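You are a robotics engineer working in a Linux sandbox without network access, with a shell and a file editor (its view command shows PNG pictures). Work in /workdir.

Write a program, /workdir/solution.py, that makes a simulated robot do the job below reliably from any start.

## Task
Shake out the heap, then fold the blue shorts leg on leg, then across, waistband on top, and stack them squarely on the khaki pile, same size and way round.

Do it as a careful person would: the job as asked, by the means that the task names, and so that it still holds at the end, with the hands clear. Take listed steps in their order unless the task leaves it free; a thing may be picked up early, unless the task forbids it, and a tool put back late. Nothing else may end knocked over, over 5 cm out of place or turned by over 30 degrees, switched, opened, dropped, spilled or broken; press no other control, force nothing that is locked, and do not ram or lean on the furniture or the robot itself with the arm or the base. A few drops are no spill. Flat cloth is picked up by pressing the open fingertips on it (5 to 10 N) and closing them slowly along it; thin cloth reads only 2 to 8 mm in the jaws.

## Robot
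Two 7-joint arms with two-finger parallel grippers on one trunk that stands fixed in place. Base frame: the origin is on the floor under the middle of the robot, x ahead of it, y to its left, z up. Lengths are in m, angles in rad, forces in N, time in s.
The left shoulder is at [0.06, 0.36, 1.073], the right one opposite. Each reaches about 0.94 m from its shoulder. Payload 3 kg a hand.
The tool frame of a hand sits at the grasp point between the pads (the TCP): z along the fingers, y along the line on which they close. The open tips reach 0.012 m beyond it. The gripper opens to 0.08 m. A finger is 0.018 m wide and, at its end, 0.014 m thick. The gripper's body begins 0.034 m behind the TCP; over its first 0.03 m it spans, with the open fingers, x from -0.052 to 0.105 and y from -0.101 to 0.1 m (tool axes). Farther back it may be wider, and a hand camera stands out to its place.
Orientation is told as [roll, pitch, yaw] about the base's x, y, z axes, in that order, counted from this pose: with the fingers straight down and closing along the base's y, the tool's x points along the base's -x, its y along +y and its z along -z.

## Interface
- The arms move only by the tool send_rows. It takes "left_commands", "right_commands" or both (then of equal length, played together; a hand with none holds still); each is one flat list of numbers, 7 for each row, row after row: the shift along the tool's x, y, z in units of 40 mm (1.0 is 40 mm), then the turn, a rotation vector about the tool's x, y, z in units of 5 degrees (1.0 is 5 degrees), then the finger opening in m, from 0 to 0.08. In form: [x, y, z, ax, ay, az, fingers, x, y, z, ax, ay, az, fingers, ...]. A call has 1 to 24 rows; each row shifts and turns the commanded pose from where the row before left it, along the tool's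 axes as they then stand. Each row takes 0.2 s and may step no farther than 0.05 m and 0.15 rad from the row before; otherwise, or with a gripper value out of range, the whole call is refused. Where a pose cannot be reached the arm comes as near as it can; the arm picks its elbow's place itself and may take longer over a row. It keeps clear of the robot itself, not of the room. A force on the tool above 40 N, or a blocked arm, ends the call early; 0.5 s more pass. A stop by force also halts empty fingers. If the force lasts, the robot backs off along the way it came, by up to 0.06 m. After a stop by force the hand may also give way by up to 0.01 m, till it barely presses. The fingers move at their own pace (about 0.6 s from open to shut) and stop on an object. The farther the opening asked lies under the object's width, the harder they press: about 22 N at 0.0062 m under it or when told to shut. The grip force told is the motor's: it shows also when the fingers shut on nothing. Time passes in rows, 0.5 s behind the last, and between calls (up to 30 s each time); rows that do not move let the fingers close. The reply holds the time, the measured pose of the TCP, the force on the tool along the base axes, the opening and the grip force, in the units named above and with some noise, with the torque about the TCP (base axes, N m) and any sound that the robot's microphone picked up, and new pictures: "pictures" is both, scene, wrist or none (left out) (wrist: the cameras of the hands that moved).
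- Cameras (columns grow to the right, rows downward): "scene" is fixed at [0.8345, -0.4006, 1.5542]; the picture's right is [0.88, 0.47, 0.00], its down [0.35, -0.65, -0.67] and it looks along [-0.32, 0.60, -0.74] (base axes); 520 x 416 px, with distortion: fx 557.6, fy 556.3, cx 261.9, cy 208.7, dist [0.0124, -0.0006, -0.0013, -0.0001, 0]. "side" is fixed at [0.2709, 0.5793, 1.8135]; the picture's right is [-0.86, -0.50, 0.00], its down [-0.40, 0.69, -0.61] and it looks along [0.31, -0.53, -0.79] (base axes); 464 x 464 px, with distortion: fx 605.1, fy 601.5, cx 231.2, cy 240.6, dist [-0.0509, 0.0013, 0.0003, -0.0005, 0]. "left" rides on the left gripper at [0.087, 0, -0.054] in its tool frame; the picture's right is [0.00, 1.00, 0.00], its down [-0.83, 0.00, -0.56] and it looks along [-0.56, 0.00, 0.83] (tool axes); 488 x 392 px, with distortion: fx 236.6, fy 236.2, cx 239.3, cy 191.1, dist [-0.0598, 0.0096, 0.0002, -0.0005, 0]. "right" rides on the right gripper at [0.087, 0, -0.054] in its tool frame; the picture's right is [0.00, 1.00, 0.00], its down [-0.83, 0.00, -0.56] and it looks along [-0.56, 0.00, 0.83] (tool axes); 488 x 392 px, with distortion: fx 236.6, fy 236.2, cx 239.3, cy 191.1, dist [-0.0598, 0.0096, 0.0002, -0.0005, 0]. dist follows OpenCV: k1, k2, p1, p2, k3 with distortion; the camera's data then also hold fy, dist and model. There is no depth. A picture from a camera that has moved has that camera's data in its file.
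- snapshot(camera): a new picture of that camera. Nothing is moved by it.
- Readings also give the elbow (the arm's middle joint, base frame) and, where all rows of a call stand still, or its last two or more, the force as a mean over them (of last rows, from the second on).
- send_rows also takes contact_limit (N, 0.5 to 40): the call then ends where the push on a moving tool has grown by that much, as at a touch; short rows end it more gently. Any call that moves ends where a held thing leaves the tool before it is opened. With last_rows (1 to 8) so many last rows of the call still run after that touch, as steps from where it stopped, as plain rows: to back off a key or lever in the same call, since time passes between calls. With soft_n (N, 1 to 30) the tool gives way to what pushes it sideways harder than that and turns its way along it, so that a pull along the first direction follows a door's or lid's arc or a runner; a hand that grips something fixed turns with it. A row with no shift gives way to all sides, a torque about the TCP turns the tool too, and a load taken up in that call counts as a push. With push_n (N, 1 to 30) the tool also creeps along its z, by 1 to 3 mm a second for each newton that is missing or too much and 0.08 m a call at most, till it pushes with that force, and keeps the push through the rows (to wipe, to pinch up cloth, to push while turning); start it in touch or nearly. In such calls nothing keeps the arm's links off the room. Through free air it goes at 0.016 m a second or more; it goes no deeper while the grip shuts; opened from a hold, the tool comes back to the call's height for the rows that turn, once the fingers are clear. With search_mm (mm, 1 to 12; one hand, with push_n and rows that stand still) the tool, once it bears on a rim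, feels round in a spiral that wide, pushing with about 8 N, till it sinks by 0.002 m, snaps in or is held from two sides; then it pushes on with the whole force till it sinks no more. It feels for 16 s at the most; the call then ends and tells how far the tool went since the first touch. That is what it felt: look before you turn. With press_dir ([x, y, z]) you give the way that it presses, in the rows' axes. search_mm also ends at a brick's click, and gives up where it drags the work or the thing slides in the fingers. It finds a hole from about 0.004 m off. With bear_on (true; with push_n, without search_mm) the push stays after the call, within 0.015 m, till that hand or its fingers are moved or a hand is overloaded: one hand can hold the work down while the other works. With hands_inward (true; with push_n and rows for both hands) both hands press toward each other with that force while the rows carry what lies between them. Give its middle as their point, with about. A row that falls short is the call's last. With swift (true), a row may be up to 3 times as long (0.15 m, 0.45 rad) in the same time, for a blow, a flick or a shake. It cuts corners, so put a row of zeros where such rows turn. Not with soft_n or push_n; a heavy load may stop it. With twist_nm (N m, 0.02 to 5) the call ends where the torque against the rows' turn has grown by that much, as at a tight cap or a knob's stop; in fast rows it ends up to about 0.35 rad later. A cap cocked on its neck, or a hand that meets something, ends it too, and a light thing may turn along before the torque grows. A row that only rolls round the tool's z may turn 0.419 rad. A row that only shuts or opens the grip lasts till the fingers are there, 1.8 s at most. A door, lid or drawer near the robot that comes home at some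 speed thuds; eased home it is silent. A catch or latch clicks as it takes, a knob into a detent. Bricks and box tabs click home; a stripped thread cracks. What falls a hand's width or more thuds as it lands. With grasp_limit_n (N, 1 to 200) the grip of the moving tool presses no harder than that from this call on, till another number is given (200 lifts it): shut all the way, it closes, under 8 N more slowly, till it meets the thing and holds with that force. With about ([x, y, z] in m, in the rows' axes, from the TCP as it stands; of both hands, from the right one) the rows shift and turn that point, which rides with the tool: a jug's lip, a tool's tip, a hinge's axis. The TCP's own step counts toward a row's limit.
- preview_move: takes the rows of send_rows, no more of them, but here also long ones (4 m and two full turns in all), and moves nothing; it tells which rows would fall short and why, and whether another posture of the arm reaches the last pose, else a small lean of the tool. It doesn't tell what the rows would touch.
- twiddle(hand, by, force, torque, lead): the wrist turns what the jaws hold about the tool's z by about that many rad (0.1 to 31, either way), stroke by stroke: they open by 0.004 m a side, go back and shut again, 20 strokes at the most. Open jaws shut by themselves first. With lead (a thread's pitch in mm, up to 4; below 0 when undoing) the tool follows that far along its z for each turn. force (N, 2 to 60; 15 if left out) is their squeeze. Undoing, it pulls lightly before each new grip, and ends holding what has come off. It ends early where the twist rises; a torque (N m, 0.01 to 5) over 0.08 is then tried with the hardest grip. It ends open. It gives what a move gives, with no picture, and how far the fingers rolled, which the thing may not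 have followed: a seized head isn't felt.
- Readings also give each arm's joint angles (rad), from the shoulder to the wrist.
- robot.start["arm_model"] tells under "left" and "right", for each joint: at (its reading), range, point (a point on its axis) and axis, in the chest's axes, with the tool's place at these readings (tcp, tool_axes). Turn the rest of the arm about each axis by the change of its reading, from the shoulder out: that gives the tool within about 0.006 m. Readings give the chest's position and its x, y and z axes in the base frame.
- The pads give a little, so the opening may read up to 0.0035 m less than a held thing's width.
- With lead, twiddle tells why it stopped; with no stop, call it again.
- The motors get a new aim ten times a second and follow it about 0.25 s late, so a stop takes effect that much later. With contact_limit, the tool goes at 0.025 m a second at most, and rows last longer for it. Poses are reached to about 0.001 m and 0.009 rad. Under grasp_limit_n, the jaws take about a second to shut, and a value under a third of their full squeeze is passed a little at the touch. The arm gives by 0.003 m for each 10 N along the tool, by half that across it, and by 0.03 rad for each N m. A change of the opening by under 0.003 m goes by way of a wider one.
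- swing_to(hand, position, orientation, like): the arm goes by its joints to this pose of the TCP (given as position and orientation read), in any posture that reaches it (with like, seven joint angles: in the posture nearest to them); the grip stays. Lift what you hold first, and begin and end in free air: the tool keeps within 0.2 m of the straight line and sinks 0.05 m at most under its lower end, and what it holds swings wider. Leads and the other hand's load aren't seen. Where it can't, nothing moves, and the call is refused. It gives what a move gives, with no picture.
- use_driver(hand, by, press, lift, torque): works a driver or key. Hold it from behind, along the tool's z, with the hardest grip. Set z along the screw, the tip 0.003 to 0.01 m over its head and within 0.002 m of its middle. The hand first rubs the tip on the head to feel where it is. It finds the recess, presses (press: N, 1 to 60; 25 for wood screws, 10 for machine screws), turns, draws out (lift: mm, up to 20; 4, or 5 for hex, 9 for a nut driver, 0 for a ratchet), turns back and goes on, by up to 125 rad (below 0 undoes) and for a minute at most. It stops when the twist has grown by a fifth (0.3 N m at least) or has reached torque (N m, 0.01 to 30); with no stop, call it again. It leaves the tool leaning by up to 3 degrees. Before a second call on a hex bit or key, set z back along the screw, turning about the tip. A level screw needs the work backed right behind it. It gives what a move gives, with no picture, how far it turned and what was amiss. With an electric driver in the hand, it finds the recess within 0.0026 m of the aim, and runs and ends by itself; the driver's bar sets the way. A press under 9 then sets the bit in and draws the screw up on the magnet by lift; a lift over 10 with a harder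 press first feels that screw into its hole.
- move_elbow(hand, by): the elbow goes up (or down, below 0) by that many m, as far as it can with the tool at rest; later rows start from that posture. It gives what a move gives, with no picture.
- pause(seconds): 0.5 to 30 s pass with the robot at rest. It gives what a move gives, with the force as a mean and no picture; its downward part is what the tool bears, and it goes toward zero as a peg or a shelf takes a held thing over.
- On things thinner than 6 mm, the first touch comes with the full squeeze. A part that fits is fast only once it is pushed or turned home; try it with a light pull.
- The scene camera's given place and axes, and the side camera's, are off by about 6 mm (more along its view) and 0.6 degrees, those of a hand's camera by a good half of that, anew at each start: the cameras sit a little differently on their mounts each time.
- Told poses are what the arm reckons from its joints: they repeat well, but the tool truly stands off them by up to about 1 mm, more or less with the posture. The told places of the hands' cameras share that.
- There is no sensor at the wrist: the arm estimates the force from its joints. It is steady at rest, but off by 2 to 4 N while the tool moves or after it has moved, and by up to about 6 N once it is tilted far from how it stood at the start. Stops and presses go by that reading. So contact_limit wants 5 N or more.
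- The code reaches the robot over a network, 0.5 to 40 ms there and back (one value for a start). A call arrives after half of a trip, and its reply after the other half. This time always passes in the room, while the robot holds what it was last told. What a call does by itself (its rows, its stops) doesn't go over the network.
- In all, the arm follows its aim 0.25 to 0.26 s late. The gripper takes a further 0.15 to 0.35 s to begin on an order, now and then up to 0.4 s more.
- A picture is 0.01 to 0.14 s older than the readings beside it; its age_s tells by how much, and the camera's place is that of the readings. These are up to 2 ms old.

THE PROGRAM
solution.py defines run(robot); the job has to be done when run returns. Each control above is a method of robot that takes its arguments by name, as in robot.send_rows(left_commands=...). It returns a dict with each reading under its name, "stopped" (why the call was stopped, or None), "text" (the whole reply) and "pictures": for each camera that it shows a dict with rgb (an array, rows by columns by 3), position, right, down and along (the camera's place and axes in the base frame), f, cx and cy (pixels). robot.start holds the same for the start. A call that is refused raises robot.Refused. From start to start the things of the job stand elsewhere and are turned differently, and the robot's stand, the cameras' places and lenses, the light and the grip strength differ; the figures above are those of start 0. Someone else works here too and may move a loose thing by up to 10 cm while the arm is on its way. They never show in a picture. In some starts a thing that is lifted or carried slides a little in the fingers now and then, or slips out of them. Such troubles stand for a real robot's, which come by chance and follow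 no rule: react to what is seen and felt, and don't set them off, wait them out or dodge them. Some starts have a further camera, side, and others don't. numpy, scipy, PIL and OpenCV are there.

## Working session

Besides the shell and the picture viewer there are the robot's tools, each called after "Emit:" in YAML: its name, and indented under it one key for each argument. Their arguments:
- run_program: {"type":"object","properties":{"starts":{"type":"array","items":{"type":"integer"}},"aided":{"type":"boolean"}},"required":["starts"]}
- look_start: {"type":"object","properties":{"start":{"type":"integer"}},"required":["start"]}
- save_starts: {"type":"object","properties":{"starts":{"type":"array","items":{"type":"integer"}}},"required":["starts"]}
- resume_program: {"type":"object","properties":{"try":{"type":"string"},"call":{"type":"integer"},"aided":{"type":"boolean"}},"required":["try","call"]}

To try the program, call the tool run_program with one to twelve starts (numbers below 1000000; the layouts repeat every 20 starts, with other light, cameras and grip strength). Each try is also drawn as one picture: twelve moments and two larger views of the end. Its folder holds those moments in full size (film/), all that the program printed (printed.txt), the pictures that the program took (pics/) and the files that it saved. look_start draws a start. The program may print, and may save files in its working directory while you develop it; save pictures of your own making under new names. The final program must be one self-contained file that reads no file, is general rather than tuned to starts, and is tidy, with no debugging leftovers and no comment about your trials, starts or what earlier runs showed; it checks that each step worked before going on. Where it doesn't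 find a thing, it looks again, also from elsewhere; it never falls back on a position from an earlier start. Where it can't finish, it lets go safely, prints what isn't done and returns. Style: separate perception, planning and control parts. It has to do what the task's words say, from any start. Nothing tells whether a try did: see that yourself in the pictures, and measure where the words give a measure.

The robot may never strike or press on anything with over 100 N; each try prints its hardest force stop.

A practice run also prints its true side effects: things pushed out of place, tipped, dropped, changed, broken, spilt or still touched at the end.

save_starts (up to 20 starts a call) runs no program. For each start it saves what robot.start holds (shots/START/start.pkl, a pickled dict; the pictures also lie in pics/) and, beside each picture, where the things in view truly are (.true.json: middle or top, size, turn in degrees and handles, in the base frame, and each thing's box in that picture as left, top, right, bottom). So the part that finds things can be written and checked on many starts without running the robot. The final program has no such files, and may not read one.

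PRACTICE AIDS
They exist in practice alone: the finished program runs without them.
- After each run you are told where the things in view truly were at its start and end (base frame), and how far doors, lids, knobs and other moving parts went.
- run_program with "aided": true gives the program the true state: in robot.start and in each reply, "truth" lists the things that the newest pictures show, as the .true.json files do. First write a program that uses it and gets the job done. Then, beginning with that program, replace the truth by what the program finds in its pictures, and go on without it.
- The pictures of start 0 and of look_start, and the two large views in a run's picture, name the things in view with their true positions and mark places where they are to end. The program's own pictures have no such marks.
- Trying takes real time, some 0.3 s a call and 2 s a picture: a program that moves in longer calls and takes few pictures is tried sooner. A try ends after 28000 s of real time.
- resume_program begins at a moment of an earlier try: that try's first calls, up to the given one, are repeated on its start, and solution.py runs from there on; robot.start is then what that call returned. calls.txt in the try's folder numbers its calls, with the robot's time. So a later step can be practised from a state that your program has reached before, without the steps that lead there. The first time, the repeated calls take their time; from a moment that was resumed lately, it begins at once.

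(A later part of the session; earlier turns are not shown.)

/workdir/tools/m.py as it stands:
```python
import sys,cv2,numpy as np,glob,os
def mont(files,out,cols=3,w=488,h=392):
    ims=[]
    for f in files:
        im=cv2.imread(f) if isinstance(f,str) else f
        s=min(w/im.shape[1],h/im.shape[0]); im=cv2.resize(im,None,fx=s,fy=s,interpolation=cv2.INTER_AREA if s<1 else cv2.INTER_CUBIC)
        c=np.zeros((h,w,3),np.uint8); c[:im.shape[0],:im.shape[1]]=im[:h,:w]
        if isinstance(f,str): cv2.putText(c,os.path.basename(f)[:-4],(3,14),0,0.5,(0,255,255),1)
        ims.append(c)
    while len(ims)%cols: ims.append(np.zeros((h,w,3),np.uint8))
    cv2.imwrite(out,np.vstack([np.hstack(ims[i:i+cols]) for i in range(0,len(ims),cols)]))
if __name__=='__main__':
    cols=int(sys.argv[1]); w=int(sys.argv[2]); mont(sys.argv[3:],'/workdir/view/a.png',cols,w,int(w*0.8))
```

Emit:
run_program:
  starts: [2,4,1,16]
  aided: true

```text
start 2: the program ran to its end; ended at 51 s after 17 calls; force stops 1, the hardest at 40 N; side effects: shorts is still touched; picture: runs/004_start2/film.png
truly, at the start (base frame, m): blue work shorts middle [0.557, 0.116, 0.781], its own corners (two of the hem, then the upper outer ends) [[0.603, 0.096, 0.752], [0.589, 0.225, 0.751], [0.473, 0.235, 0.755], [0.457, 0.079, 0.752]], the middle of its top edge [0.53, 0.192, 0.751], 19% lying open
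truly, at the end (base frame, m): blue work shorts middle [0.468, -0.266, 1.137], its own corners (two of the hem, then the upper outer ends) [[0.519, -0.319, 0.907], [0.394, -0.265, 1.035], [0.445, -0.246, 1.166], [0.413, -0.262, 0.986]], the middle of its top edge [0.43, -0.254, 1.125], 11% lying open
 0.278, 0.016], 'yaw': -90.0, 'tilt': 0, 'foot_top_z': [0.766, 0.782]}
   T {'name': 'folded khaki shorts', 'centre': [0.498, 0.594, 0.758], 'size': [0.317, 0.278, 0.016], 'yaw': -93.0, 'tilt': 0, 'foot_top_z': [0.747, 0.768]}
tip [ 0.4814946  -0.15784176] [ 0.05029097 -0.99873461]
#12 send_rows real 10.4 clock 40.7 L[0.5004, 0.3976, 1.1503] g0.0 F[-1.0, -0.1, -0.8] R[0.4812, -0.138, 0.7729] g0.08 F[-3.5, -0.4, 10.7] stop=None
    | right joints allow a turn about the tool's z of: [0.873, -6.283]
    | stops so far: 1, the hardest at 40 N
#13 send_rows real 55.4 clock 44.4 L[0.5004, 0.3978, 1.1502] g0.0 F[-0.5, -0.1, -1.2] R[0.4821, -0.1372, 0.776] g0.0121 F[-0.1, 1.4, 10.3] stop=None
    | right joints allow a turn about the tool's z of: [0.873, -6.283]
    | stops so far: 1, the hardest at 40 N
#14 send_rows real 48.2 clock 47.9 L[0.5003, 0.3808, 1.2504] g0.0 F[-1.2, -0.7, -0.6] R[0.5024, -0.1979, 1.2454] g0.0102 F[-1.7, -0.2, -5.2] stop=None
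    | left joints allow a turn about the tool's z of: [4.712, -1.92]
    | right joints allow a turn about the tool's z of: [1.745, -4.189]
    | stops so far: 1, the hardest at 40 N
   T {'name': 'blue work shorts', 'centre': [0.469, -0.2, 1.132], 'corners': [[0.378, -0.204, 1.035], [0.429, -0.307, 1.094], [0.618, -0.131, 1.074], [0.594, -0.102, 1.072]], 'top_z': 1.277, 'own_corners': [[0.513, -0.225, 0.901], [0.391, -0.204, 1.031], [0.447, -0.184, 1.162], [0.41, -0.195, 0.983]], 'lies_open': 0.11, 'neck': [0.432, -0.192, 1.121]}
#15 snapshot real 1.9 clock 47.9 L[0.5003, 0.3808, 1.2504] g0.0 F[-1.2, -0.7, -0.6] R[0.5024, -0.1979, 1.2454] g0.0102 F[-1.7, -0.2, -5.2] stop=None
    | taken
#16 send_rows real 37.0 clock 51.0 L[0.5001, 0.4409, 1.2498] g0.0 F[-0.7, 0.1, -1.5] R[0.4998, -0.2599, 1.2505] g0.0102 F[-1.2, 2.3, -4.0] stop=None
    | left joints allow a turn about the tool's z of: [4.538, -2.094]
    | right joints allow a turn about the tool's z of: [1.92, -4.887]
    | stops so far: 1, the hardest at 40 N
   T {'name': 'blue work shorts', 'centre': [0.468, -0.266, 1.137], 'corners': [[0.396, -0.189, 1.136], [0.425, -0.367, 1.111], [0.623, -0.224, 1.072], [0.607, -0.19, 1.07]], 'top_z': 1.282, 'own_corners': [[0.52, -0.32, 0.907], [0.394, -0.267, 1.035], [0.445, -0.247, 1.166], [0.413, -0.264, 0.987]], 'lies_open': 0.11, 'neck': [0.43, -0.255, 1.125]}
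#17 snapshot real 2.0 clock 51.0 L[0.5001, 0.4409, 1.2498] g0.0 F[-0.7, 0.1, -1.5] R[0.4998, -0.2599, 1.2505] g0.0102 F[-1.2, 2.3, -4.0] stop=None
    | taken

start 4: the program ran to its end; ended at 50 s after 17 calls; force stops 1, the hardest at 40 N; side effects: shorts is still touched; picture: runs/004_start4/film.png
truly, at the start (base frame, m): blue work shorts middle [0.557, 0.116, 0.781], its own corners (two of the hem, then the upper outer ends) [[0.603, 0.096, 0.752], [0.589, 0.225, 0.751], [0.473, 0.234, 0.755], [0.458, 0.078, 0.752]], the middle of its top edge [0.53, 0.191, 0.751], 19% lying open
truly, at the end (base frame, m): blue work shorts middle [0.48, -0.259, 1.113], its own corners (two of the hem, then the upper outer ends) [[0.529, -0.303, 0.891], [0.41, -0.245, 1.02], [0.476, -0.225, 1.109], [0.463, -0.229, 0.953]], the middle of its top edge [0.47, -0.222, 1.07], 11% lying open
': [0.317, 0.278, 0.016], 'yaw': -88.0, 'tilt': 0, 'foot_top_z': [0.766, 0.782]}
   T {'name': 'folded khaki shorts', 'centre': [0.5, 0.547, 0.758], 'size': [0.317, 0.278, 0.016], 'yaw': -90.0, 'tilt': 0, 'foot_top_z': [0.747, 0.768]}
tip [ 0.48977675 -0.15781489] [ 0.13955462 -0.99021437]
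#12 send_rows real 12.0 clock 39.7 L[0.5015, 0.3978, 1.1497] g0.0 F[0.1, 0.4, -0.7] R[0.4887, -0.137, 0.7733] g0.0798 F[-1.1, -2.1, 14.6] stop=None
    | right joints allow a turn about the tool's z of: [0.873, -6.283]
    | stops so far: 1, the hardest at 40 N
#13 send_rows real 52.1 clock 43.2 L[0.5015, 0.398, 1.1496] g0.0 F[-0.4, 0.3, 0.0] R[0.488, -0.1379, 0.775] g0.0115 F[-0.3, -0.2, 8.5] stop=None
    | right joints allow a turn about the tool's z of: [0.873, -6.283]
    | stops so far: 1, the hardest at 40 N
#14 send_rows real 45.2 clock 46.7 L[0.5006, 0.3812, 1.2499] g0.0 F[0.8, -0.5, -1.4] R[0.5002, -0.1991, 1.2473] g0.0092 F[0.5, -0.5, -1.7] stop=None
    | left joints allow a turn about the tool's z of: [4.712, -1.92]
    | right joints allow a turn about the tool's z of: [1.745, -4.189]
    | stops so far: 1, the hardest at 40 N
   T {'name': 'blue work shorts', 'centre': [0.482, -0.204, 1.11], 'corners': [[0.418, -0.121, 1.127], [0.415, -0.298, 0.973], [0.544, -0.281, 0.9], [0.554, -0.095, 1.067]], 'top_z': 1.272, 'own_corners': [[0.537, -0.27, 0.894], [0.413, -0.191, 1.016], [0.477, -0.169, 1.105], [0.467, -0.185, 0.948]], 'lies_open': 0.12, 'neck': [0.471, -0.167, 1.065]}
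#15 snapshot real 2.1 clock 46.7 L[0.5006, 0.3812, 1.2499] g0.0 F[0.8, -0.5, -1.4] R[0.5002, -0.1991, 1.2473] g0.0092 F[0.5, -0.5, -1.7] stop=None
    | taken
#16 send_rows real 33.3 clock 49.9 L[0.4996, 0.4397, 1.2499] g0.0 F[-0.1, -1.3, -0.5] R[0.4998, -0.2605, 1.2505] g0.0092 F[1.0, 0.4, -1.5] stop=None
    | left joints allow a turn about the tool's z of: [4.538, -2.094]
    | right joints allow a turn about the tool's z of: [1.92, -4.887]
    | stops so far: 1, the hardest at 40 N
   T {'name': 'blue work shorts', 'centre': [0.48, -0.259, 1.113], 'corners': [[0.418, -0.179, 1.132], [0.409, -0.342, 0.972], [0.543, -0.302, 0.916], [0.549, -0.147, 1.076]], 'top_z': 1.275, 'own_corners': [[0.527, -0.303, 0.891], [0.41, -0.245, 1.02], [0.476, -0.225, 1.109], [0.462, -0.229, 0.953]], 'lies_open': 0.11, 'neck': [0.469, -0.222, 1.07]}
#17 snapshot real 2.1 clock 49.9 L[0.4996, 0.4397, 1.2499] g0.0 F[-0.1, -1.3, -0.5] R[0.4998, -0.2605, 1.2505] g0.0092 F[1.0, 0.4, -1.5] stop=None
    | taken

start 1: the program ran to its end; ended at 60 s after 17 calls; force stops 0; side effects: shorts is still touched; picture: runs/004_start1/film.png
truly, at the start (base frame, m): blue work shorts middle [0.553, 0.125, 0.781], its own corners (two of the hem, then the upper outer ends) [[0.506, 0.145, 0.752], [0.521, 0.015, 0.751], [0.637, 0.006, 0.755], [0.652, 0.162, 0.752]], the middle of its top edge [0.58, 0.049, 0.752], 19% lying open
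truly, at the end (base frame, m): blue work shorts middle [0.484, 0.037, 1.12], its own corners (two of the hem, then the upper outer ends) [[0.513, 0.407, 1.238], [0.473, -0.234, 1.198], [0.531, -0.172, 0.964], [0.515, 0.157, 0.902]], the middle of its top edge [0.472, 0.001, 0.929], 14% lying open
58], 'size': [0.317, 0.278, 0.016], 'yaw': -95.0, 'tilt': 0, 'foot_top_z': [0.747, 0.768]}
tip [ 0.37309464 -0.007616  ] [-0.20639975 -0.97846775]
#12 send_rows real 36.2 clock 49.4 L[0.5025, 0.3983, 1.1478] g0.0039 F[0.7, -1.3, 0.8] R[0.3781, 0.0127, 0.7684] g0.0801 F[-0.1, 3.2, 0.0] stop=None
    | right joints allow a turn about the tool's z of: [0.175, -5.934]
#13 send_rows real 45.3 clock 54.4 L[0.5024, 0.3984, 1.1478] g0.0039 F[0.7, -0.8, 0.9] R[0.3783, 0.0132, 0.7645] g0.0078 F[1.9, 2.7, 7.7] stop=None
    | right joints allow a turn about the tool's z of: [0.175, -5.934]
#14 send_rows real 34.9 clock 57.6 L[0.4996, 0.379, 1.2514] g0.0042 F[0.6, -3.3, 0.0] R[0.5045, -0.2009, 1.2457] g0.0065 F[0.3, 2.6, -2.1] stop=None
    | left joints allow a turn about the tool's z of: [4.712, -2.094]
    | right joints allow a turn about the tool's z of: [2.618, -3.84]
   T {'name': 'blue work shorts', 'centre': [0.486, 0.032, 1.094], 'corners': [[0.478, 0.381, 1.237], [0.471, -0.218, 1.205], [0.59, -0.165, 0.971], [0.517, 0.379, 1.251]], 'top_z': 1.269, 'own_corners': [[0.513, 0.378, 1.24], [0.482, -0.214, 1.196], [0.59, -0.165, 0.971], [0.519, 0.145, 0.862]], 'lies_open': 0.16, 'neck': [0.503, -0.025, 0.9]}
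#15 snapshot real 0.9 clock 57.6 L[0.4996, 0.379, 1.2514] g0.0042 F[0.6, -3.3, 0.0] R[0.5045, -0.2009, 1.2457] g0.0065 F[0.3, 2.6, -2.1] stop=None
    | taken
#16 send_rows real 17.5 clock 59.7 L[0.4999, 0.4072, 1.2502] g0.0034 F[2.1, -4.8, -0.1] R[0.5022, -0.2253, 1.248] g0.0073 F[0.3, 6.3, 0.0] stop=stopped in row 2 (right hand): the force on the tool changed by as much as was asked; the commanded pose now lies on the row's line, as far along as the tool got
    | left joints allow a turn about the tool's z of: [4.538, -2.269]
    | right joints allow a turn about the tool's z of: [2.793, -3.84]
    | stopped in row 2 (right hand): the force on the tool changed by as much as was asked; the commanded pose now lies on the row's line, as far along as the tool got
   T {'name': 'blue work shorts', 'centre': [0.484, 0.037, 1.122], 'corners': [[0.477, 0.408, 1.237], [0.463, -0.235, 1.208], [0.527, -0.226, 1.248], [0.518, 0.406, 1.249]], 'top_z': 1.27, 'own_corners': [[0.513, 0.407, 1.238], [0.473, -0.234, 1.198], [0.526, -0.171, 0.963], [0.519, 0.16, 0.906]], 'lies_open': 0.15, 'neck': [0.47, 0.0, 0.932]}
#17 snapshot real 1.1 clock 59.7 L[0.4999, 0.4072, 1.2502] g0.0034 F[2.1, -4.8, -0.1] R[0.5022, -0.2253, 1.248] g0.0073 F[0.3, 6.3, 0.0] stop=None
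    | taken

start 16: the program ran to its end; ended at 48 s after 17 calls; force stops 0; side effects: shorts is still touched; picture: runs/004_start16/film.png
truly, at the start (base frame, m): blue work shorts middle [0.553, 0.124, 0.781], its own corners (two of the hem, then the upper outer ends) [[0.506, 0.144, 0.752], [0.521, 0.015, 0.751], [0.637, 0.006, 0.755], [0.652, 0.162, 0.752]], the middle of its top edge [0.58, 0.049, 0.752], 19% lying open
truly, at the end (base frame, m): blue work shorts middle [0.485, 0.043, 1.152], its own corners (two of the hem, then the upper outer ends) [[0.515, 0.403, 1.242], [0.483, -0.029, 0.853], [0.512, -0.221, 1.237], [0.513, -0.004, 1.07]], the middle of its top edge [0.493, -0.135, 1.206], 15% lying open
78, 0.016], 'yaw': -87.0, 'tilt': 0, 'foot_top_z': [0.747, 0.768]}
tip [0.46484586 0.06973824] [ 0.39313865 -0.9194792 ]
#12 send_rows real 31.1 clock 37.0 L[0.4991, 0.4008, 1.1497] g0.0036 F[-0.8, -0.1, -1.1] R[0.4575, 0.0903, 0.769] g0.0799 F[1.2, -1.2, 0.3] stop=None
    | right joints allow a turn about the tool's z of: [0.698, -6.283]
#13 send_rows real 40.9 clock 42.7 L[0.4989, 0.4006, 1.1498] g0.0036 F[-0.6, 0.1, -1.1] R[0.4582, 0.0913, 0.7646] g0.0055 F[-1.7, -0.8, 8.2] stop=None
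    | right joints allow a turn about the tool's z of: [0.698, -6.283]
#14 send_rows real 33.3 clock 45.9 L[0.5013, 0.3789, 1.2498] g0.0036 F[1.1, -2.6, -0.7] R[0.499, -0.1994, 1.2473] g0.0055 F[1.0, 1.4, -2.0] stop=None
    | left joints allow a turn about the tool's z of: [4.712, -2.094]
    | right joints allow a turn about the tool's z of: [1.745, -4.887]
   T {'name': 'blue work shorts', 'centre': [0.484, 0.038, 1.131], 'corners': [[0.458, -0.186, 1.227], [0.513, -0.205, 1.262], [0.521, 0.383, 1.252], [0.479, 0.385, 1.249]], 'top_z': 1.269, 'own_corners': [[0.517, 0.379, 1.242], [0.476, -0.067, 0.827], [0.512, -0.198, 1.237], [0.541, -0.015, 1.06]], 'lies_open': 0.18, 'neck': [0.494, -0.132, 1.195]}
#15 snapshot real 1.3 clock 45.9 L[0.5013, 0.3789, 1.2498] g0.0036 F[1.1, -2.6, -0.7] R[0.499, -0.1994, 1.2473] g0.0055 F[1.0, 1.4, -2.0] stop=None
    | taken
#16 send_rows real 22.3 clock 47.9 L[0.4998, 0.4033, 1.2503] g0.0038 F[-0.5, -5.6, -1.5] R[0.4988, -0.2228, 1.2476] g0.0059 F[0.8, 5.0, -1.7] stop=stopped in row 2 (right hand): the force on the tool changed by as much as was asked; the commanded pose now lies on the row's line, as far along as the tool got
    | left joints allow a turn about the tool's z of: [4.538, -2.269]
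    | right joints allow a turn about the tool's z of: [1.745, -4.887]
    | stopped in row 2 (right hand): the force on the tool changed by as much as was asked; the commanded pose now lies on the row's line, as far along as the tool got
   T {'name': 'blue work shorts', 'centre': [0.485, 0.043, 1.152], 'corners': [[0.476, 0.407, 1.251], [0.475, -0.222, 1.247], [0.512, -0.228, 1.263], [0.519, 0.407, 1.252]], 'top_z': 1.269, 'own_corners': [[0.515, 0.403, 1.242], [0.488, -0.028, 0.851], [0.512, -0.221, 1.237], [0.511, -0.004, 1.069]], 'lies_open': 0.14, 'neck': [0.493, -0.135, 1.205]}
#17 snapshot real 1.3 clock 47.9 L[0.4998, 0.4033, 1.2503] g0.0038 F[-0.5, -5.6, -1.5] R[0.4988, -0.2228, 1.2476] g0.0059 F[0.8, 5.0, -1.7] stop=None
    | taken
```

```bash
cd /workdir; for s in 2 1; do grep '^#\|^tip\|stopped' runs/004_start$s/printed.txt | cut -c1-190; done; ls runs/004_start1/pics/*.png | xargs -n1 basename | tr '\n' ' '
```

```text
#1 send_rows real 12.4 clock 3.2 L[0.4195, 0.4799, 1.1006] g0.08 F[-0.4, -0.6, -1.7] R[0.5578, 0.1156, 0.8113] g0.08 F[-0.7, 0.4, -0.6] stop=None
#2 send_rows real 77.0 clock 8.7 L[0.4197, 0.48, 1.1005] g0.08 F[-0.5, -0.4, -1.3] R[0.5575, 0.1155, 0.8105] g0.0074 F[-0.9, 1.5, 0.8] stop=None
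#3 send_rows real 45.1 clock 11.7 L[0.42, 0.48, 1.1003] g0.08 F[-0.9, -0.4, -1.4] R[0.4988, 0.1511, 1.3291] g0.0071 F[0.0, 0.9, -4.1] stop=None
#4 send_rows real 40.8 clock 14.9 L[0.4199, 0.4799, 1.1005] g0.08 F[-0.9, -0.4, -0.3] R[0.4996, 0.1499, 1.3712] g0.0068 F[-1.0, -0.7, -3.8] stop=None
#5 send_rows real 46.2 clock 18.6 L[0.4197, 0.2999, 1.0506] g0.08 F[-1.5, 1.2, -1.3] R[0.4998, -0.1501, 0.9794] g0.0068 F[-1.2, 2.1, -4.3] stop=None
tip [0.44646904 0.09501507] [-0.16557105  0.98619786]
#6 send_rows real 46.2 clock 23.1 L[0.4507, 0.0742, 0.7686] g0.08 F[-1.5, 0.1, -1.2] R[0.4996, -0.1499, 0.9789] g0.0068 F[-0.7, 2.3, -2.9] stop=None
#7 send_rows real 17.3 clock 24.7 L[0.4499, 0.0737, 0.7624] g0.0601 F[-0.6, 0.0, -1.4] R[0.4995, -0.15, 0.9789] g0.0068 F[-1.1, 2.5, -3.1] stop=stopped in row 4 (left hand): the force on the
    | stopped in row 4 (left hand): the force on the tool passed its limit at 40 N (the readings are from after the stop); the commanded pose is now the measured one
#8 send_rows real 31.4 clock 27.8 L[0.5001, 0.3015, 1.199] g0.0 F[-0.4, 0.5, -2.3] R[0.5, -0.0497, 0.9999] g0.0068 F[-0.3, 1.1, -3.7] stop=None
#9 send_rows real 15.5 clock 29.4 L[0.5003, 0.3014, 1.1992] g0.0 F[0.0, -0.1, -2.2] R[0.5, -0.0498, 0.9996] g0.08 F[-1.3, 1.5, -2.2] stop=None
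#10 send_rows real 10.4 clock 32.7 L[0.481, 0.1014, 1.5495] g0.0 F[0.5, 0.3, -1.0] R[0.4207, -0.2999, 1.0995] g0.08 F[0.4, 3.3, -0.3] stop=None
#11 send_rows real 6.7 clock 37.3 L[0.5005, 0.398, 1.1499] g0.0 F[-0.4, 0.5, -1.8] R[0.4197, -0.1002, 1.0498] g0.08 F[-1.6, 1.8, -0.8] stop=None
tip [ 0.4814946  -0.15784176] [ 0.05029097 -0.99873461]
#12 send_rows real 10.4 clock 40.7 L[0.5004, 0.3976, 1.1503] g0.0 F[-1.0, -0.1, -0.8] R[0.4812, -0.138, 0.7729] g0.08 F[-3.5, -0.4, 10.7] stop=None
#13 send_rows real 55.4 clock 44.4 L[0.5004, 0.3978, 1.1502] g0.0 F[-0.5, -0.1, -1.2] R[0.4821, -0.1372, 0.776] g0.0121 F[-0.1, 1.4, 10.3] stop=None
#14 send_rows real 48.2 clock 47.9 L[0.5003, 0.3808, 1.2504] g0.0 F[-1.2, -0.7, -0.6] R[0.5024, -0.1979, 1.2454] g0.0102 F[-1.7, -0.2, -5.2] stop=None
#15 snapshot real 1.9 clock 47.9 L[0.5003, 0.3808, 1.2504] g0.0 F[-1.2, -0.7, -0.6] R[0.5024, -0.1979, 1.2454] g0.0102 F[-1.7, -0.2, -5.2] stop=None
#16 send_rows real 37.0 clock 51.0 L[0.5001, 0.4409, 1.2498] g0.0 F[-0.7, 0.1, -1.5] R[0.4998, -0.2599, 1.2505] g0.0102 F[-1.2, 2.3, -4.0] stop=None
#17 snapshot real 2.0 clock 51.0 L[0.5001, 0.4409, 1.2498] g0.0 F[-0.7, 0.1, -1.5] R[0.4998, -0.2599, 1.2505] g0.0102 F[-1.2, 2.3, -4.0] stop=None
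#1 send_rows real 12.5 clock 3.0 L[0.4198, 0.48, 1.1001] g0.0801 F[0.2, -0.1, 2.2] R[0.5533, 0.1245, 0.8116] g0.0801 F[1.7, 1.0, 3.9] stop=None
#2 send_rows real 74.7 clock 8.4 L[0.4201, 0.4801, 1.0999] g0.0801 F[1.4, -0.5, 1.2] R[0.5529, 0.1242, 0.8103] g0.0073 F[-0.9, 0.4, 3.9] stop=None
#3 send_rows real 44.8 clock 11.4 L[0.4202, 0.48, 1.0998] g0.0801 F[2.4, 0.6, 2.4] R[0.4999, 0.1508, 1.329] g0.0073 F[0.1, 1.7, -2.9] stop=None
#4 send_rows real 44.0 clock 14.6 L[0.4204, 0.48, 1.0998] g0.0801 F[1.0, 0.0, 2.5] R[0.5006, 0.1498, 1.3708] g0.0073 F[-0.4, 2.0, -2.2] stop=None
#5 send_rows real 42.0 clock 18.1 L[0.4196, 0.2991, 1.0503] g0.0801 F[1.4, 1.2, 1.1] R[0.4994, -0.1508, 0.9797] g0.007 F[1.2, 2.4, -0.8] stop=None
tip [0.49524232 0.20413627] [0.06225225 0.99806045]
#6 send_rows real 32.9 clock 21.5 L[0.4935, 0.1839, 0.7677] g0.0801 F[1.1, -0.7, 2.2] R[0.4984, -0.15, 0.9799] g0.007 F[0.9, 2.1, -0.2] stop=None
#7 send_rows real 108.0 clock 34.0 L[0.4935, 0.184, 0.7637] g0.0042 F[1.1, -0.2, 6.8] R[0.4984, -0.1501, 0.9799] g0.007 F[0.5, 1.7, 0.5] stop=None
#8 send_rows real 27.9 clock 36.8 L[0.5006, 0.2991, 1.1983] g0.0042 F[2.1, -0.6, 0.7] R[0.5018, -0.0498, 0.9991] g0.007 F[1.5, 2.5, -0.3] stop=None
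#9 send_rows real 13.2 clock 38.3 L[0.5004, 0.299, 1.199] g0.0042 F[0.9, 0.1, 0.2] R[0.5016, -0.05, 0.9998] g0.0801 F[1.8, 1.5, 0.3] stop=None
#10 send_rows real 25.5 clock 40.6 L[0.4805, 0.0992, 1.5504] g0.0039 F[4.5, -0.8, -1.3] R[0.4188, -0.3004, 1.0996] g0.0801 F[-0.4, 1.0, 1.2] stop=None
#11 send_rows real 30.4 clock 44.4 L[0.5024, 0.3984, 1.148] g0.0039 F[1.4, -0.7, 0.7] R[0.4198, -0.0993, 1.05] g0.0801 F[0.2, 1.7, 1.6] stop=None
tip [ 0.37309464 -0.007616  ] [-0.20639975 -0.97846775]
#12 send_rows real 36.2 clock 49.4 L[0.5025, 0.3983, 1.1478] g0.0039 F[0.7, -1.3, 0.8] R[0.3781, 0.0127, 0.7684] g0.0801 F[-0.1, 3.2, 0.0] stop=None
#13 send_rows real 45.3 clock 54.4 L[0.5024, 0.3984, 1.1478] g0.0039 F[0.7, -0.8, 0.9] R[0.3783, 0.0132, 0.7645] g0.0078 F[1.9, 2.7, 7.7] stop=None
#14 send_rows real 34.9 clock 57.6 L[0.4996, 0.379, 1.2514] g0.0042 F[0.6, -3.3, 0.0] R[0.5045, -0.2009, 1.2457] g0.0065 F[0.3, 2.6, -2.1] stop=None
#15 snapshot real 0.9 clock 57.6 L[0.4996, 0.379, 1.2514] g0.0042 F[0.6, -3.3, 0.0] R[0.5045, -0.2009, 1.2457] g0.0065 F[0.3, 2.6, -2.1] stop=None
#16 send_rows real 17.5 clock 59.7 L[0.4999, 0.4072, 1.2502] g0.0034 F[2.1, -4.8, -0.1] R[0.5022, -0.2253, 1.248] g0.0073 F[0.3, 6.3, 0.0] stop=stopped in row 2 (right hand): the force on th
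    | stopped in row 2 (right hand): the force on the tool changed by as much as was asked; the commanded pose now lies on the row's line, as far along as the tool got
#17 snapshot real 1.1 clock 59.7 L[0.4999, 0.4072, 1.2502] g0.0034 F[2.1, -4.8, -0.1] R[0.5022, -0.2253, 1.248] g0.0073 F[0.3, 6.3, 0.0] stop=None
000_left.png 000_right.png 000_scene.png 000_side.png 004_right.png 004_scene.png 005_right.png 005_scene.png 006_left.png 006_right.png 006_scene.png 008_left.png 008_scene.png 011_left.png 011_right.png 011_scene.png 012_left.png 012_right.png 012_scene.png 015_right.png 015_scene.png 016_left.png 016_right.png 016_scene.png 017_side.png 018_left.png 018_right.png 018_scene.png 019_side.png 
```

View /workdir/runs/004_start1/film.png

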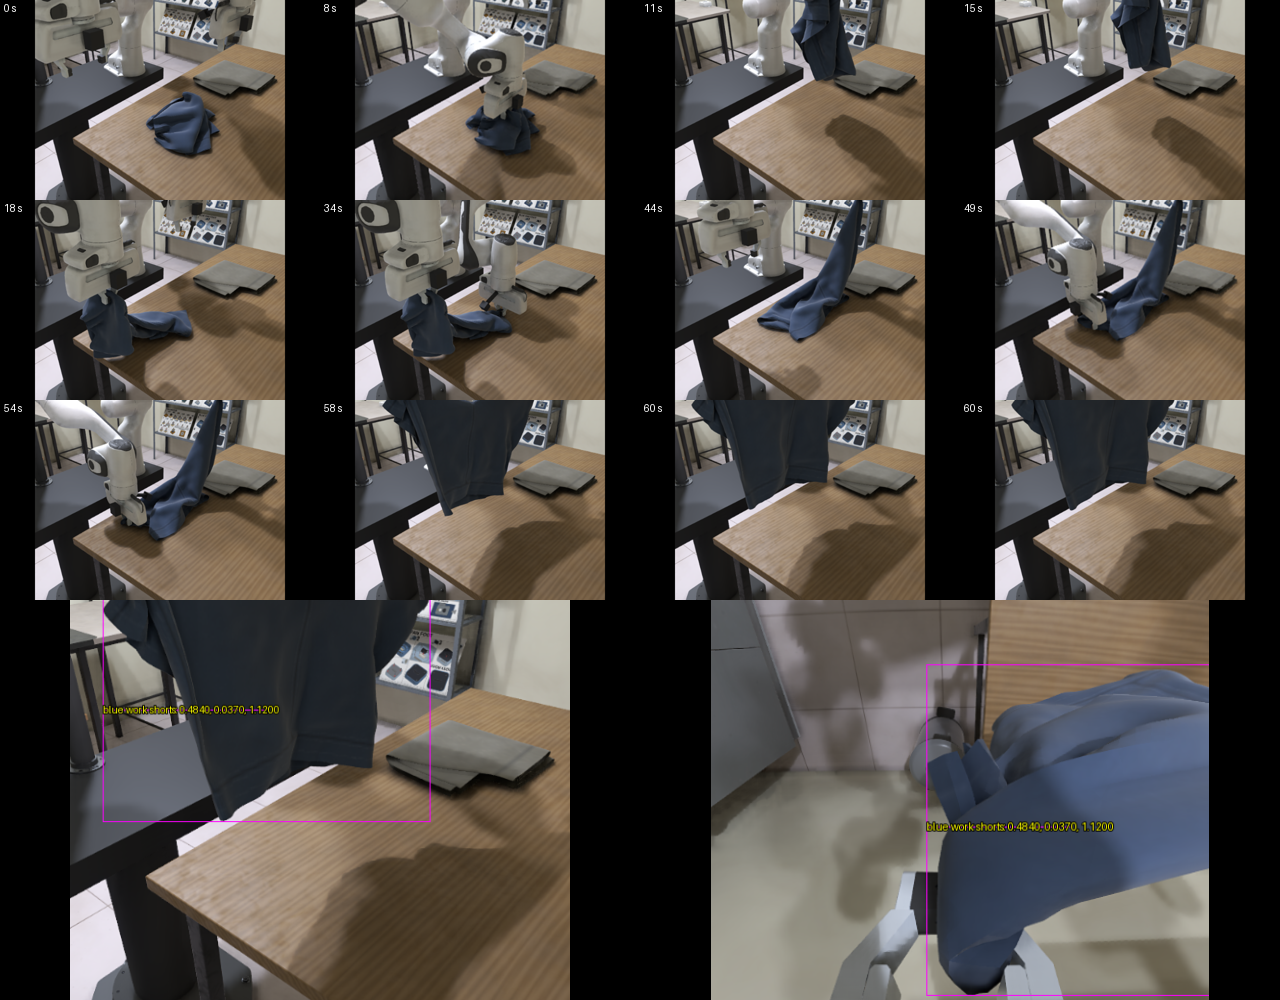

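```bash
cd /workdir/runs; grep '^#[5678] ' 004_start4/printed.txt 004_start16/printed.txt | cut -c1-200;  python3 ../tools/m.py 4 488 004_start2/pics/006_left.png 004_start2/pics/008_left.png 004_start1/pics/006_left.png 004_start1/pics/008_left.png 004_start1/pics/012_right.png 004_start16/pics/012_right.png 004_start16/pics/018_scene.png 004_start16/pics/019_side.png  004_start1/pics/019_side.png 004_start16/pics/015_right.png 004_start2/pics/008_scene.png 004_start4/pics/008_left.png
```

```text
004_start4/printed.txt:#5 send_rows real 42.2 clock 18.6 L[0.4196, 0.2999, 1.0503] g0.08 F[0.4, 0.0, -0.4] R[0.5015, -0.148, 0.9785] g0.0069 F[0.4, 0.2, 0.0] stop=None
004_start4/printed.txt:#6 send_rows real 38.5 clock 22.6 L[0.4682, 0.0825, 0.7681] g0.08 F[0.0, 0.1, 0.1] R[0.5014, -0.1485, 0.9783] g0.0069 F[-0.4, -0.5, -1.4] stop=None
004_start4/printed.txt:#7 send_rows real 18.9 clock 24.6 L[0.4691, 0.0825, 0.7623] g0.04 F[0.0, 0.3, -0.6] R[0.5015, -0.1485, 0.9782] g0.0069 F[-0.3, -0.4, -1.1] stop=stopped in row 5 (left hand): the
004_start4/printed.txt:#8 send_rows real 35.4 clock 27.7 L[0.4994, 0.301, 1.1997] g0.0 F[-0.8, -1.0, -1.1] R[0.4998, -0.0494, 1.0003] g0.0069 F[0.6, -1.2, -0.8] stop=None
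004_start16/printed.txt:#5 send_rows real 45.8 clock 15.3 L[0.4203, 0.2988, 1.0509] g0.0799 F[0.1, -0.2, 0.7] R[0.4984, -0.1502, 0.9799] g0.0066 F[0.3, 0.4, -1.3] stop=None
004_start16/printed.txt:#6 send_rows real 38.4 clock 18.9 L[0.5007, 0.177, 0.7676] g0.0799 F[0.0, 0.8, -1.0] R[0.4988, -0.1497, 0.9802] g0.0066 F[0.1, -0.3, -0.6] stop=None
004_start16/printed.txt:#7 send_rows real 47.0 clock 23.4 L[0.5022, 0.1766, 0.7642] g0.0036 F[-0.8, 0.2, 7.7] R[0.4986, -0.1498, 0.9801] g0.0066 F[-0.1, -0.1, -1.1] stop=None
004_start16/printed.txt:#8 send_rows real 32.7 clock 26.1 L[0.5008, 0.2999, 1.1948] g0.0036 F[0.2, -1.4, -1.9] R[0.4997, -0.0491, 0.9991] g0.0066 F[0.6, -1.6, -1.4] stop=None[ WARN:0@0.066] global loadsave.cpp:275 findDecoder imread_('004_start16/pics/018_scene.png'): can't open/read file: check file path/integrity
Traceback (most recent call last):
  File "/workdir/runs/../tools/m.py", line 13, in <module>
    cols=int(sys.argv[1]); w=int(sys.argv[2]); mont(sys.argv[3:],'/workdir/view/a.png',cols,w,int(w*0.8))
                                               ~~~~^^^^^^^^^^^^^^^^^^^^^^^^^^^^^^^^^^^^^^^^^^^^^^^^^^^^^^
  File "/workdir/runs/../tools/m.py", line 6, in mont
    s=min(w/im.shape[1],h/im.shape[0]); im=cv2.resize(im,None,fx=s,fy=s,interpolation=cv2.INTER_AREA if s<1 else cv2.INTER_CUBIC)
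            ^^^^^^^^
AttributeError: 'NoneType' object has no attribute 'shape'
```

View /workdir/view/a.png

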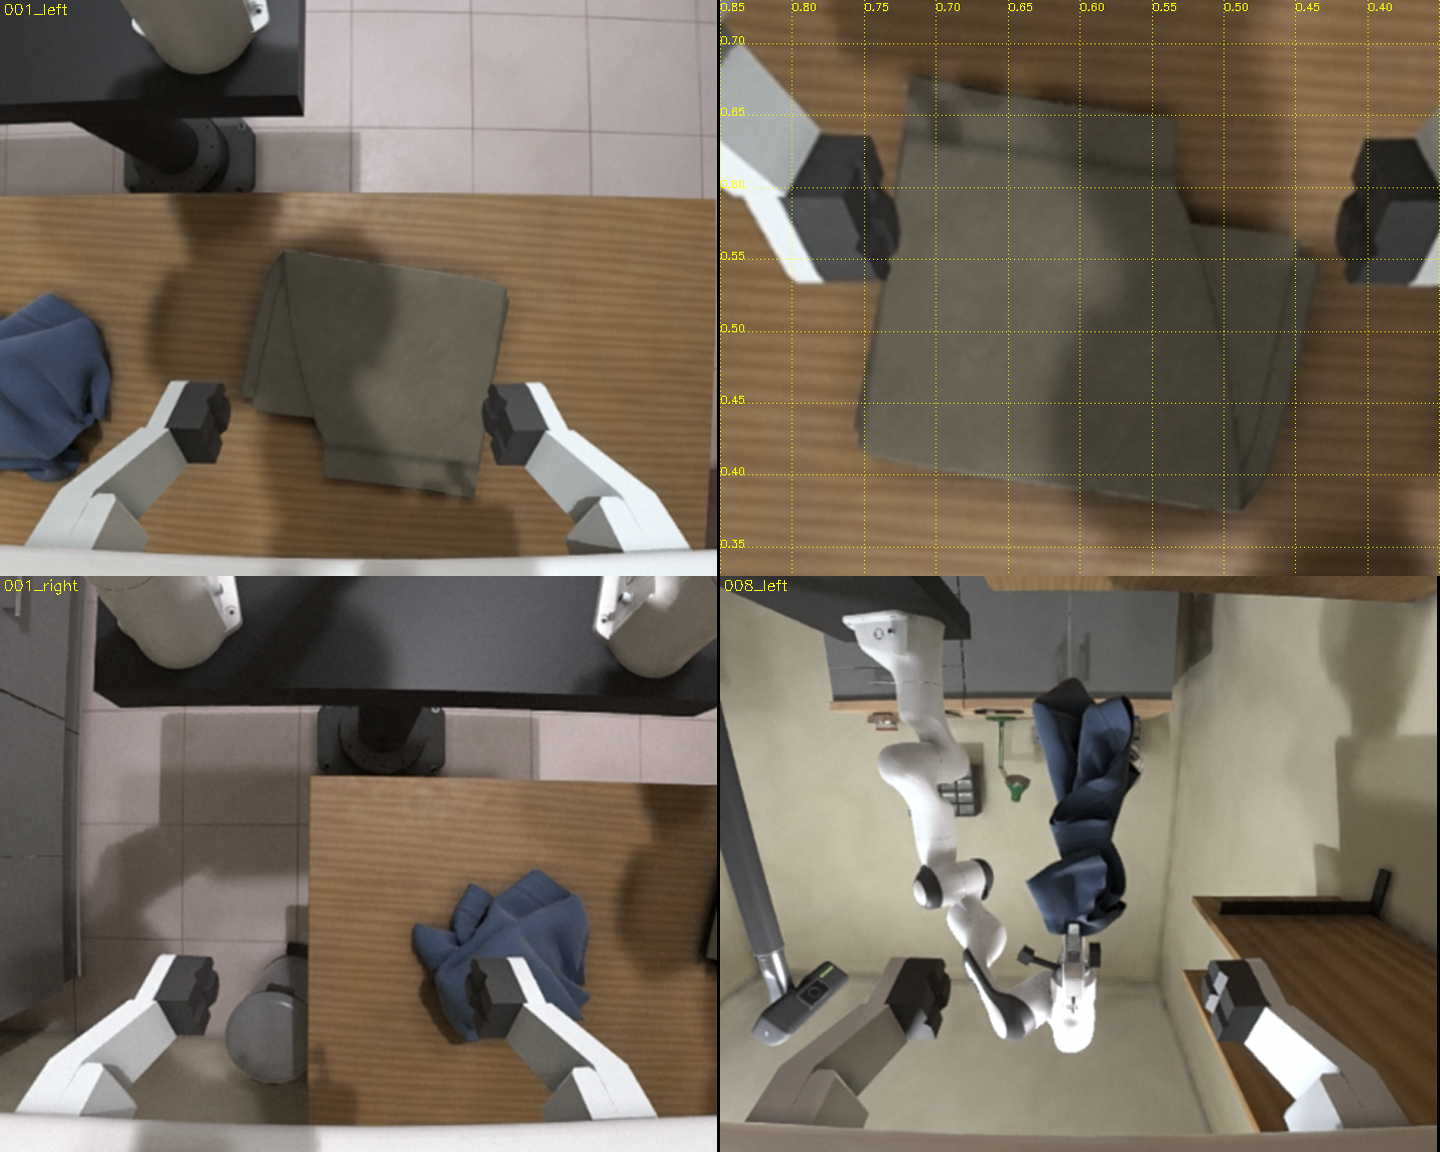

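```bash
cd /workdir/runs; ls 004_start16/pics/*.png | xargs -n1 basename | tr '\n' ' '; python3 ../tools/m.py 4 440 004_start2/pics/006_left.png 004_start2/pics/008_left.png 004_start1/pics/006_left.png 004_start1/pics/008_left.png 004_start1/pics/012_right.png $(ls 004_start16/pics/*_right.png | tail -4|head -2) $(ls 004_start16/pics/*_scene.png | tail -1) $(ls 004_start16/pics/*_side.png | tail -1)  004_start1/pics/019_side.png 004_start2/pics/008_scene.png 004_start4/pics/008_left.png
```

```text
000_left.png 000_right.png 000_scene.png 000_side.png 004_right.png 004_scene.png 005_right.png 005_scene.png 006_left.png 006_right.png 006_scene.png 008_left.png 008_scene.png 011_left.png 011_right.png 011_scene.png 012_left.png 012_right.png 012_scene.png 014_right.png 014_scene.png 015_left.png 015_right.png 015_scene.png 016_side.png 017_left.png 017_right.png 017_scene.png 018_side.png 
```

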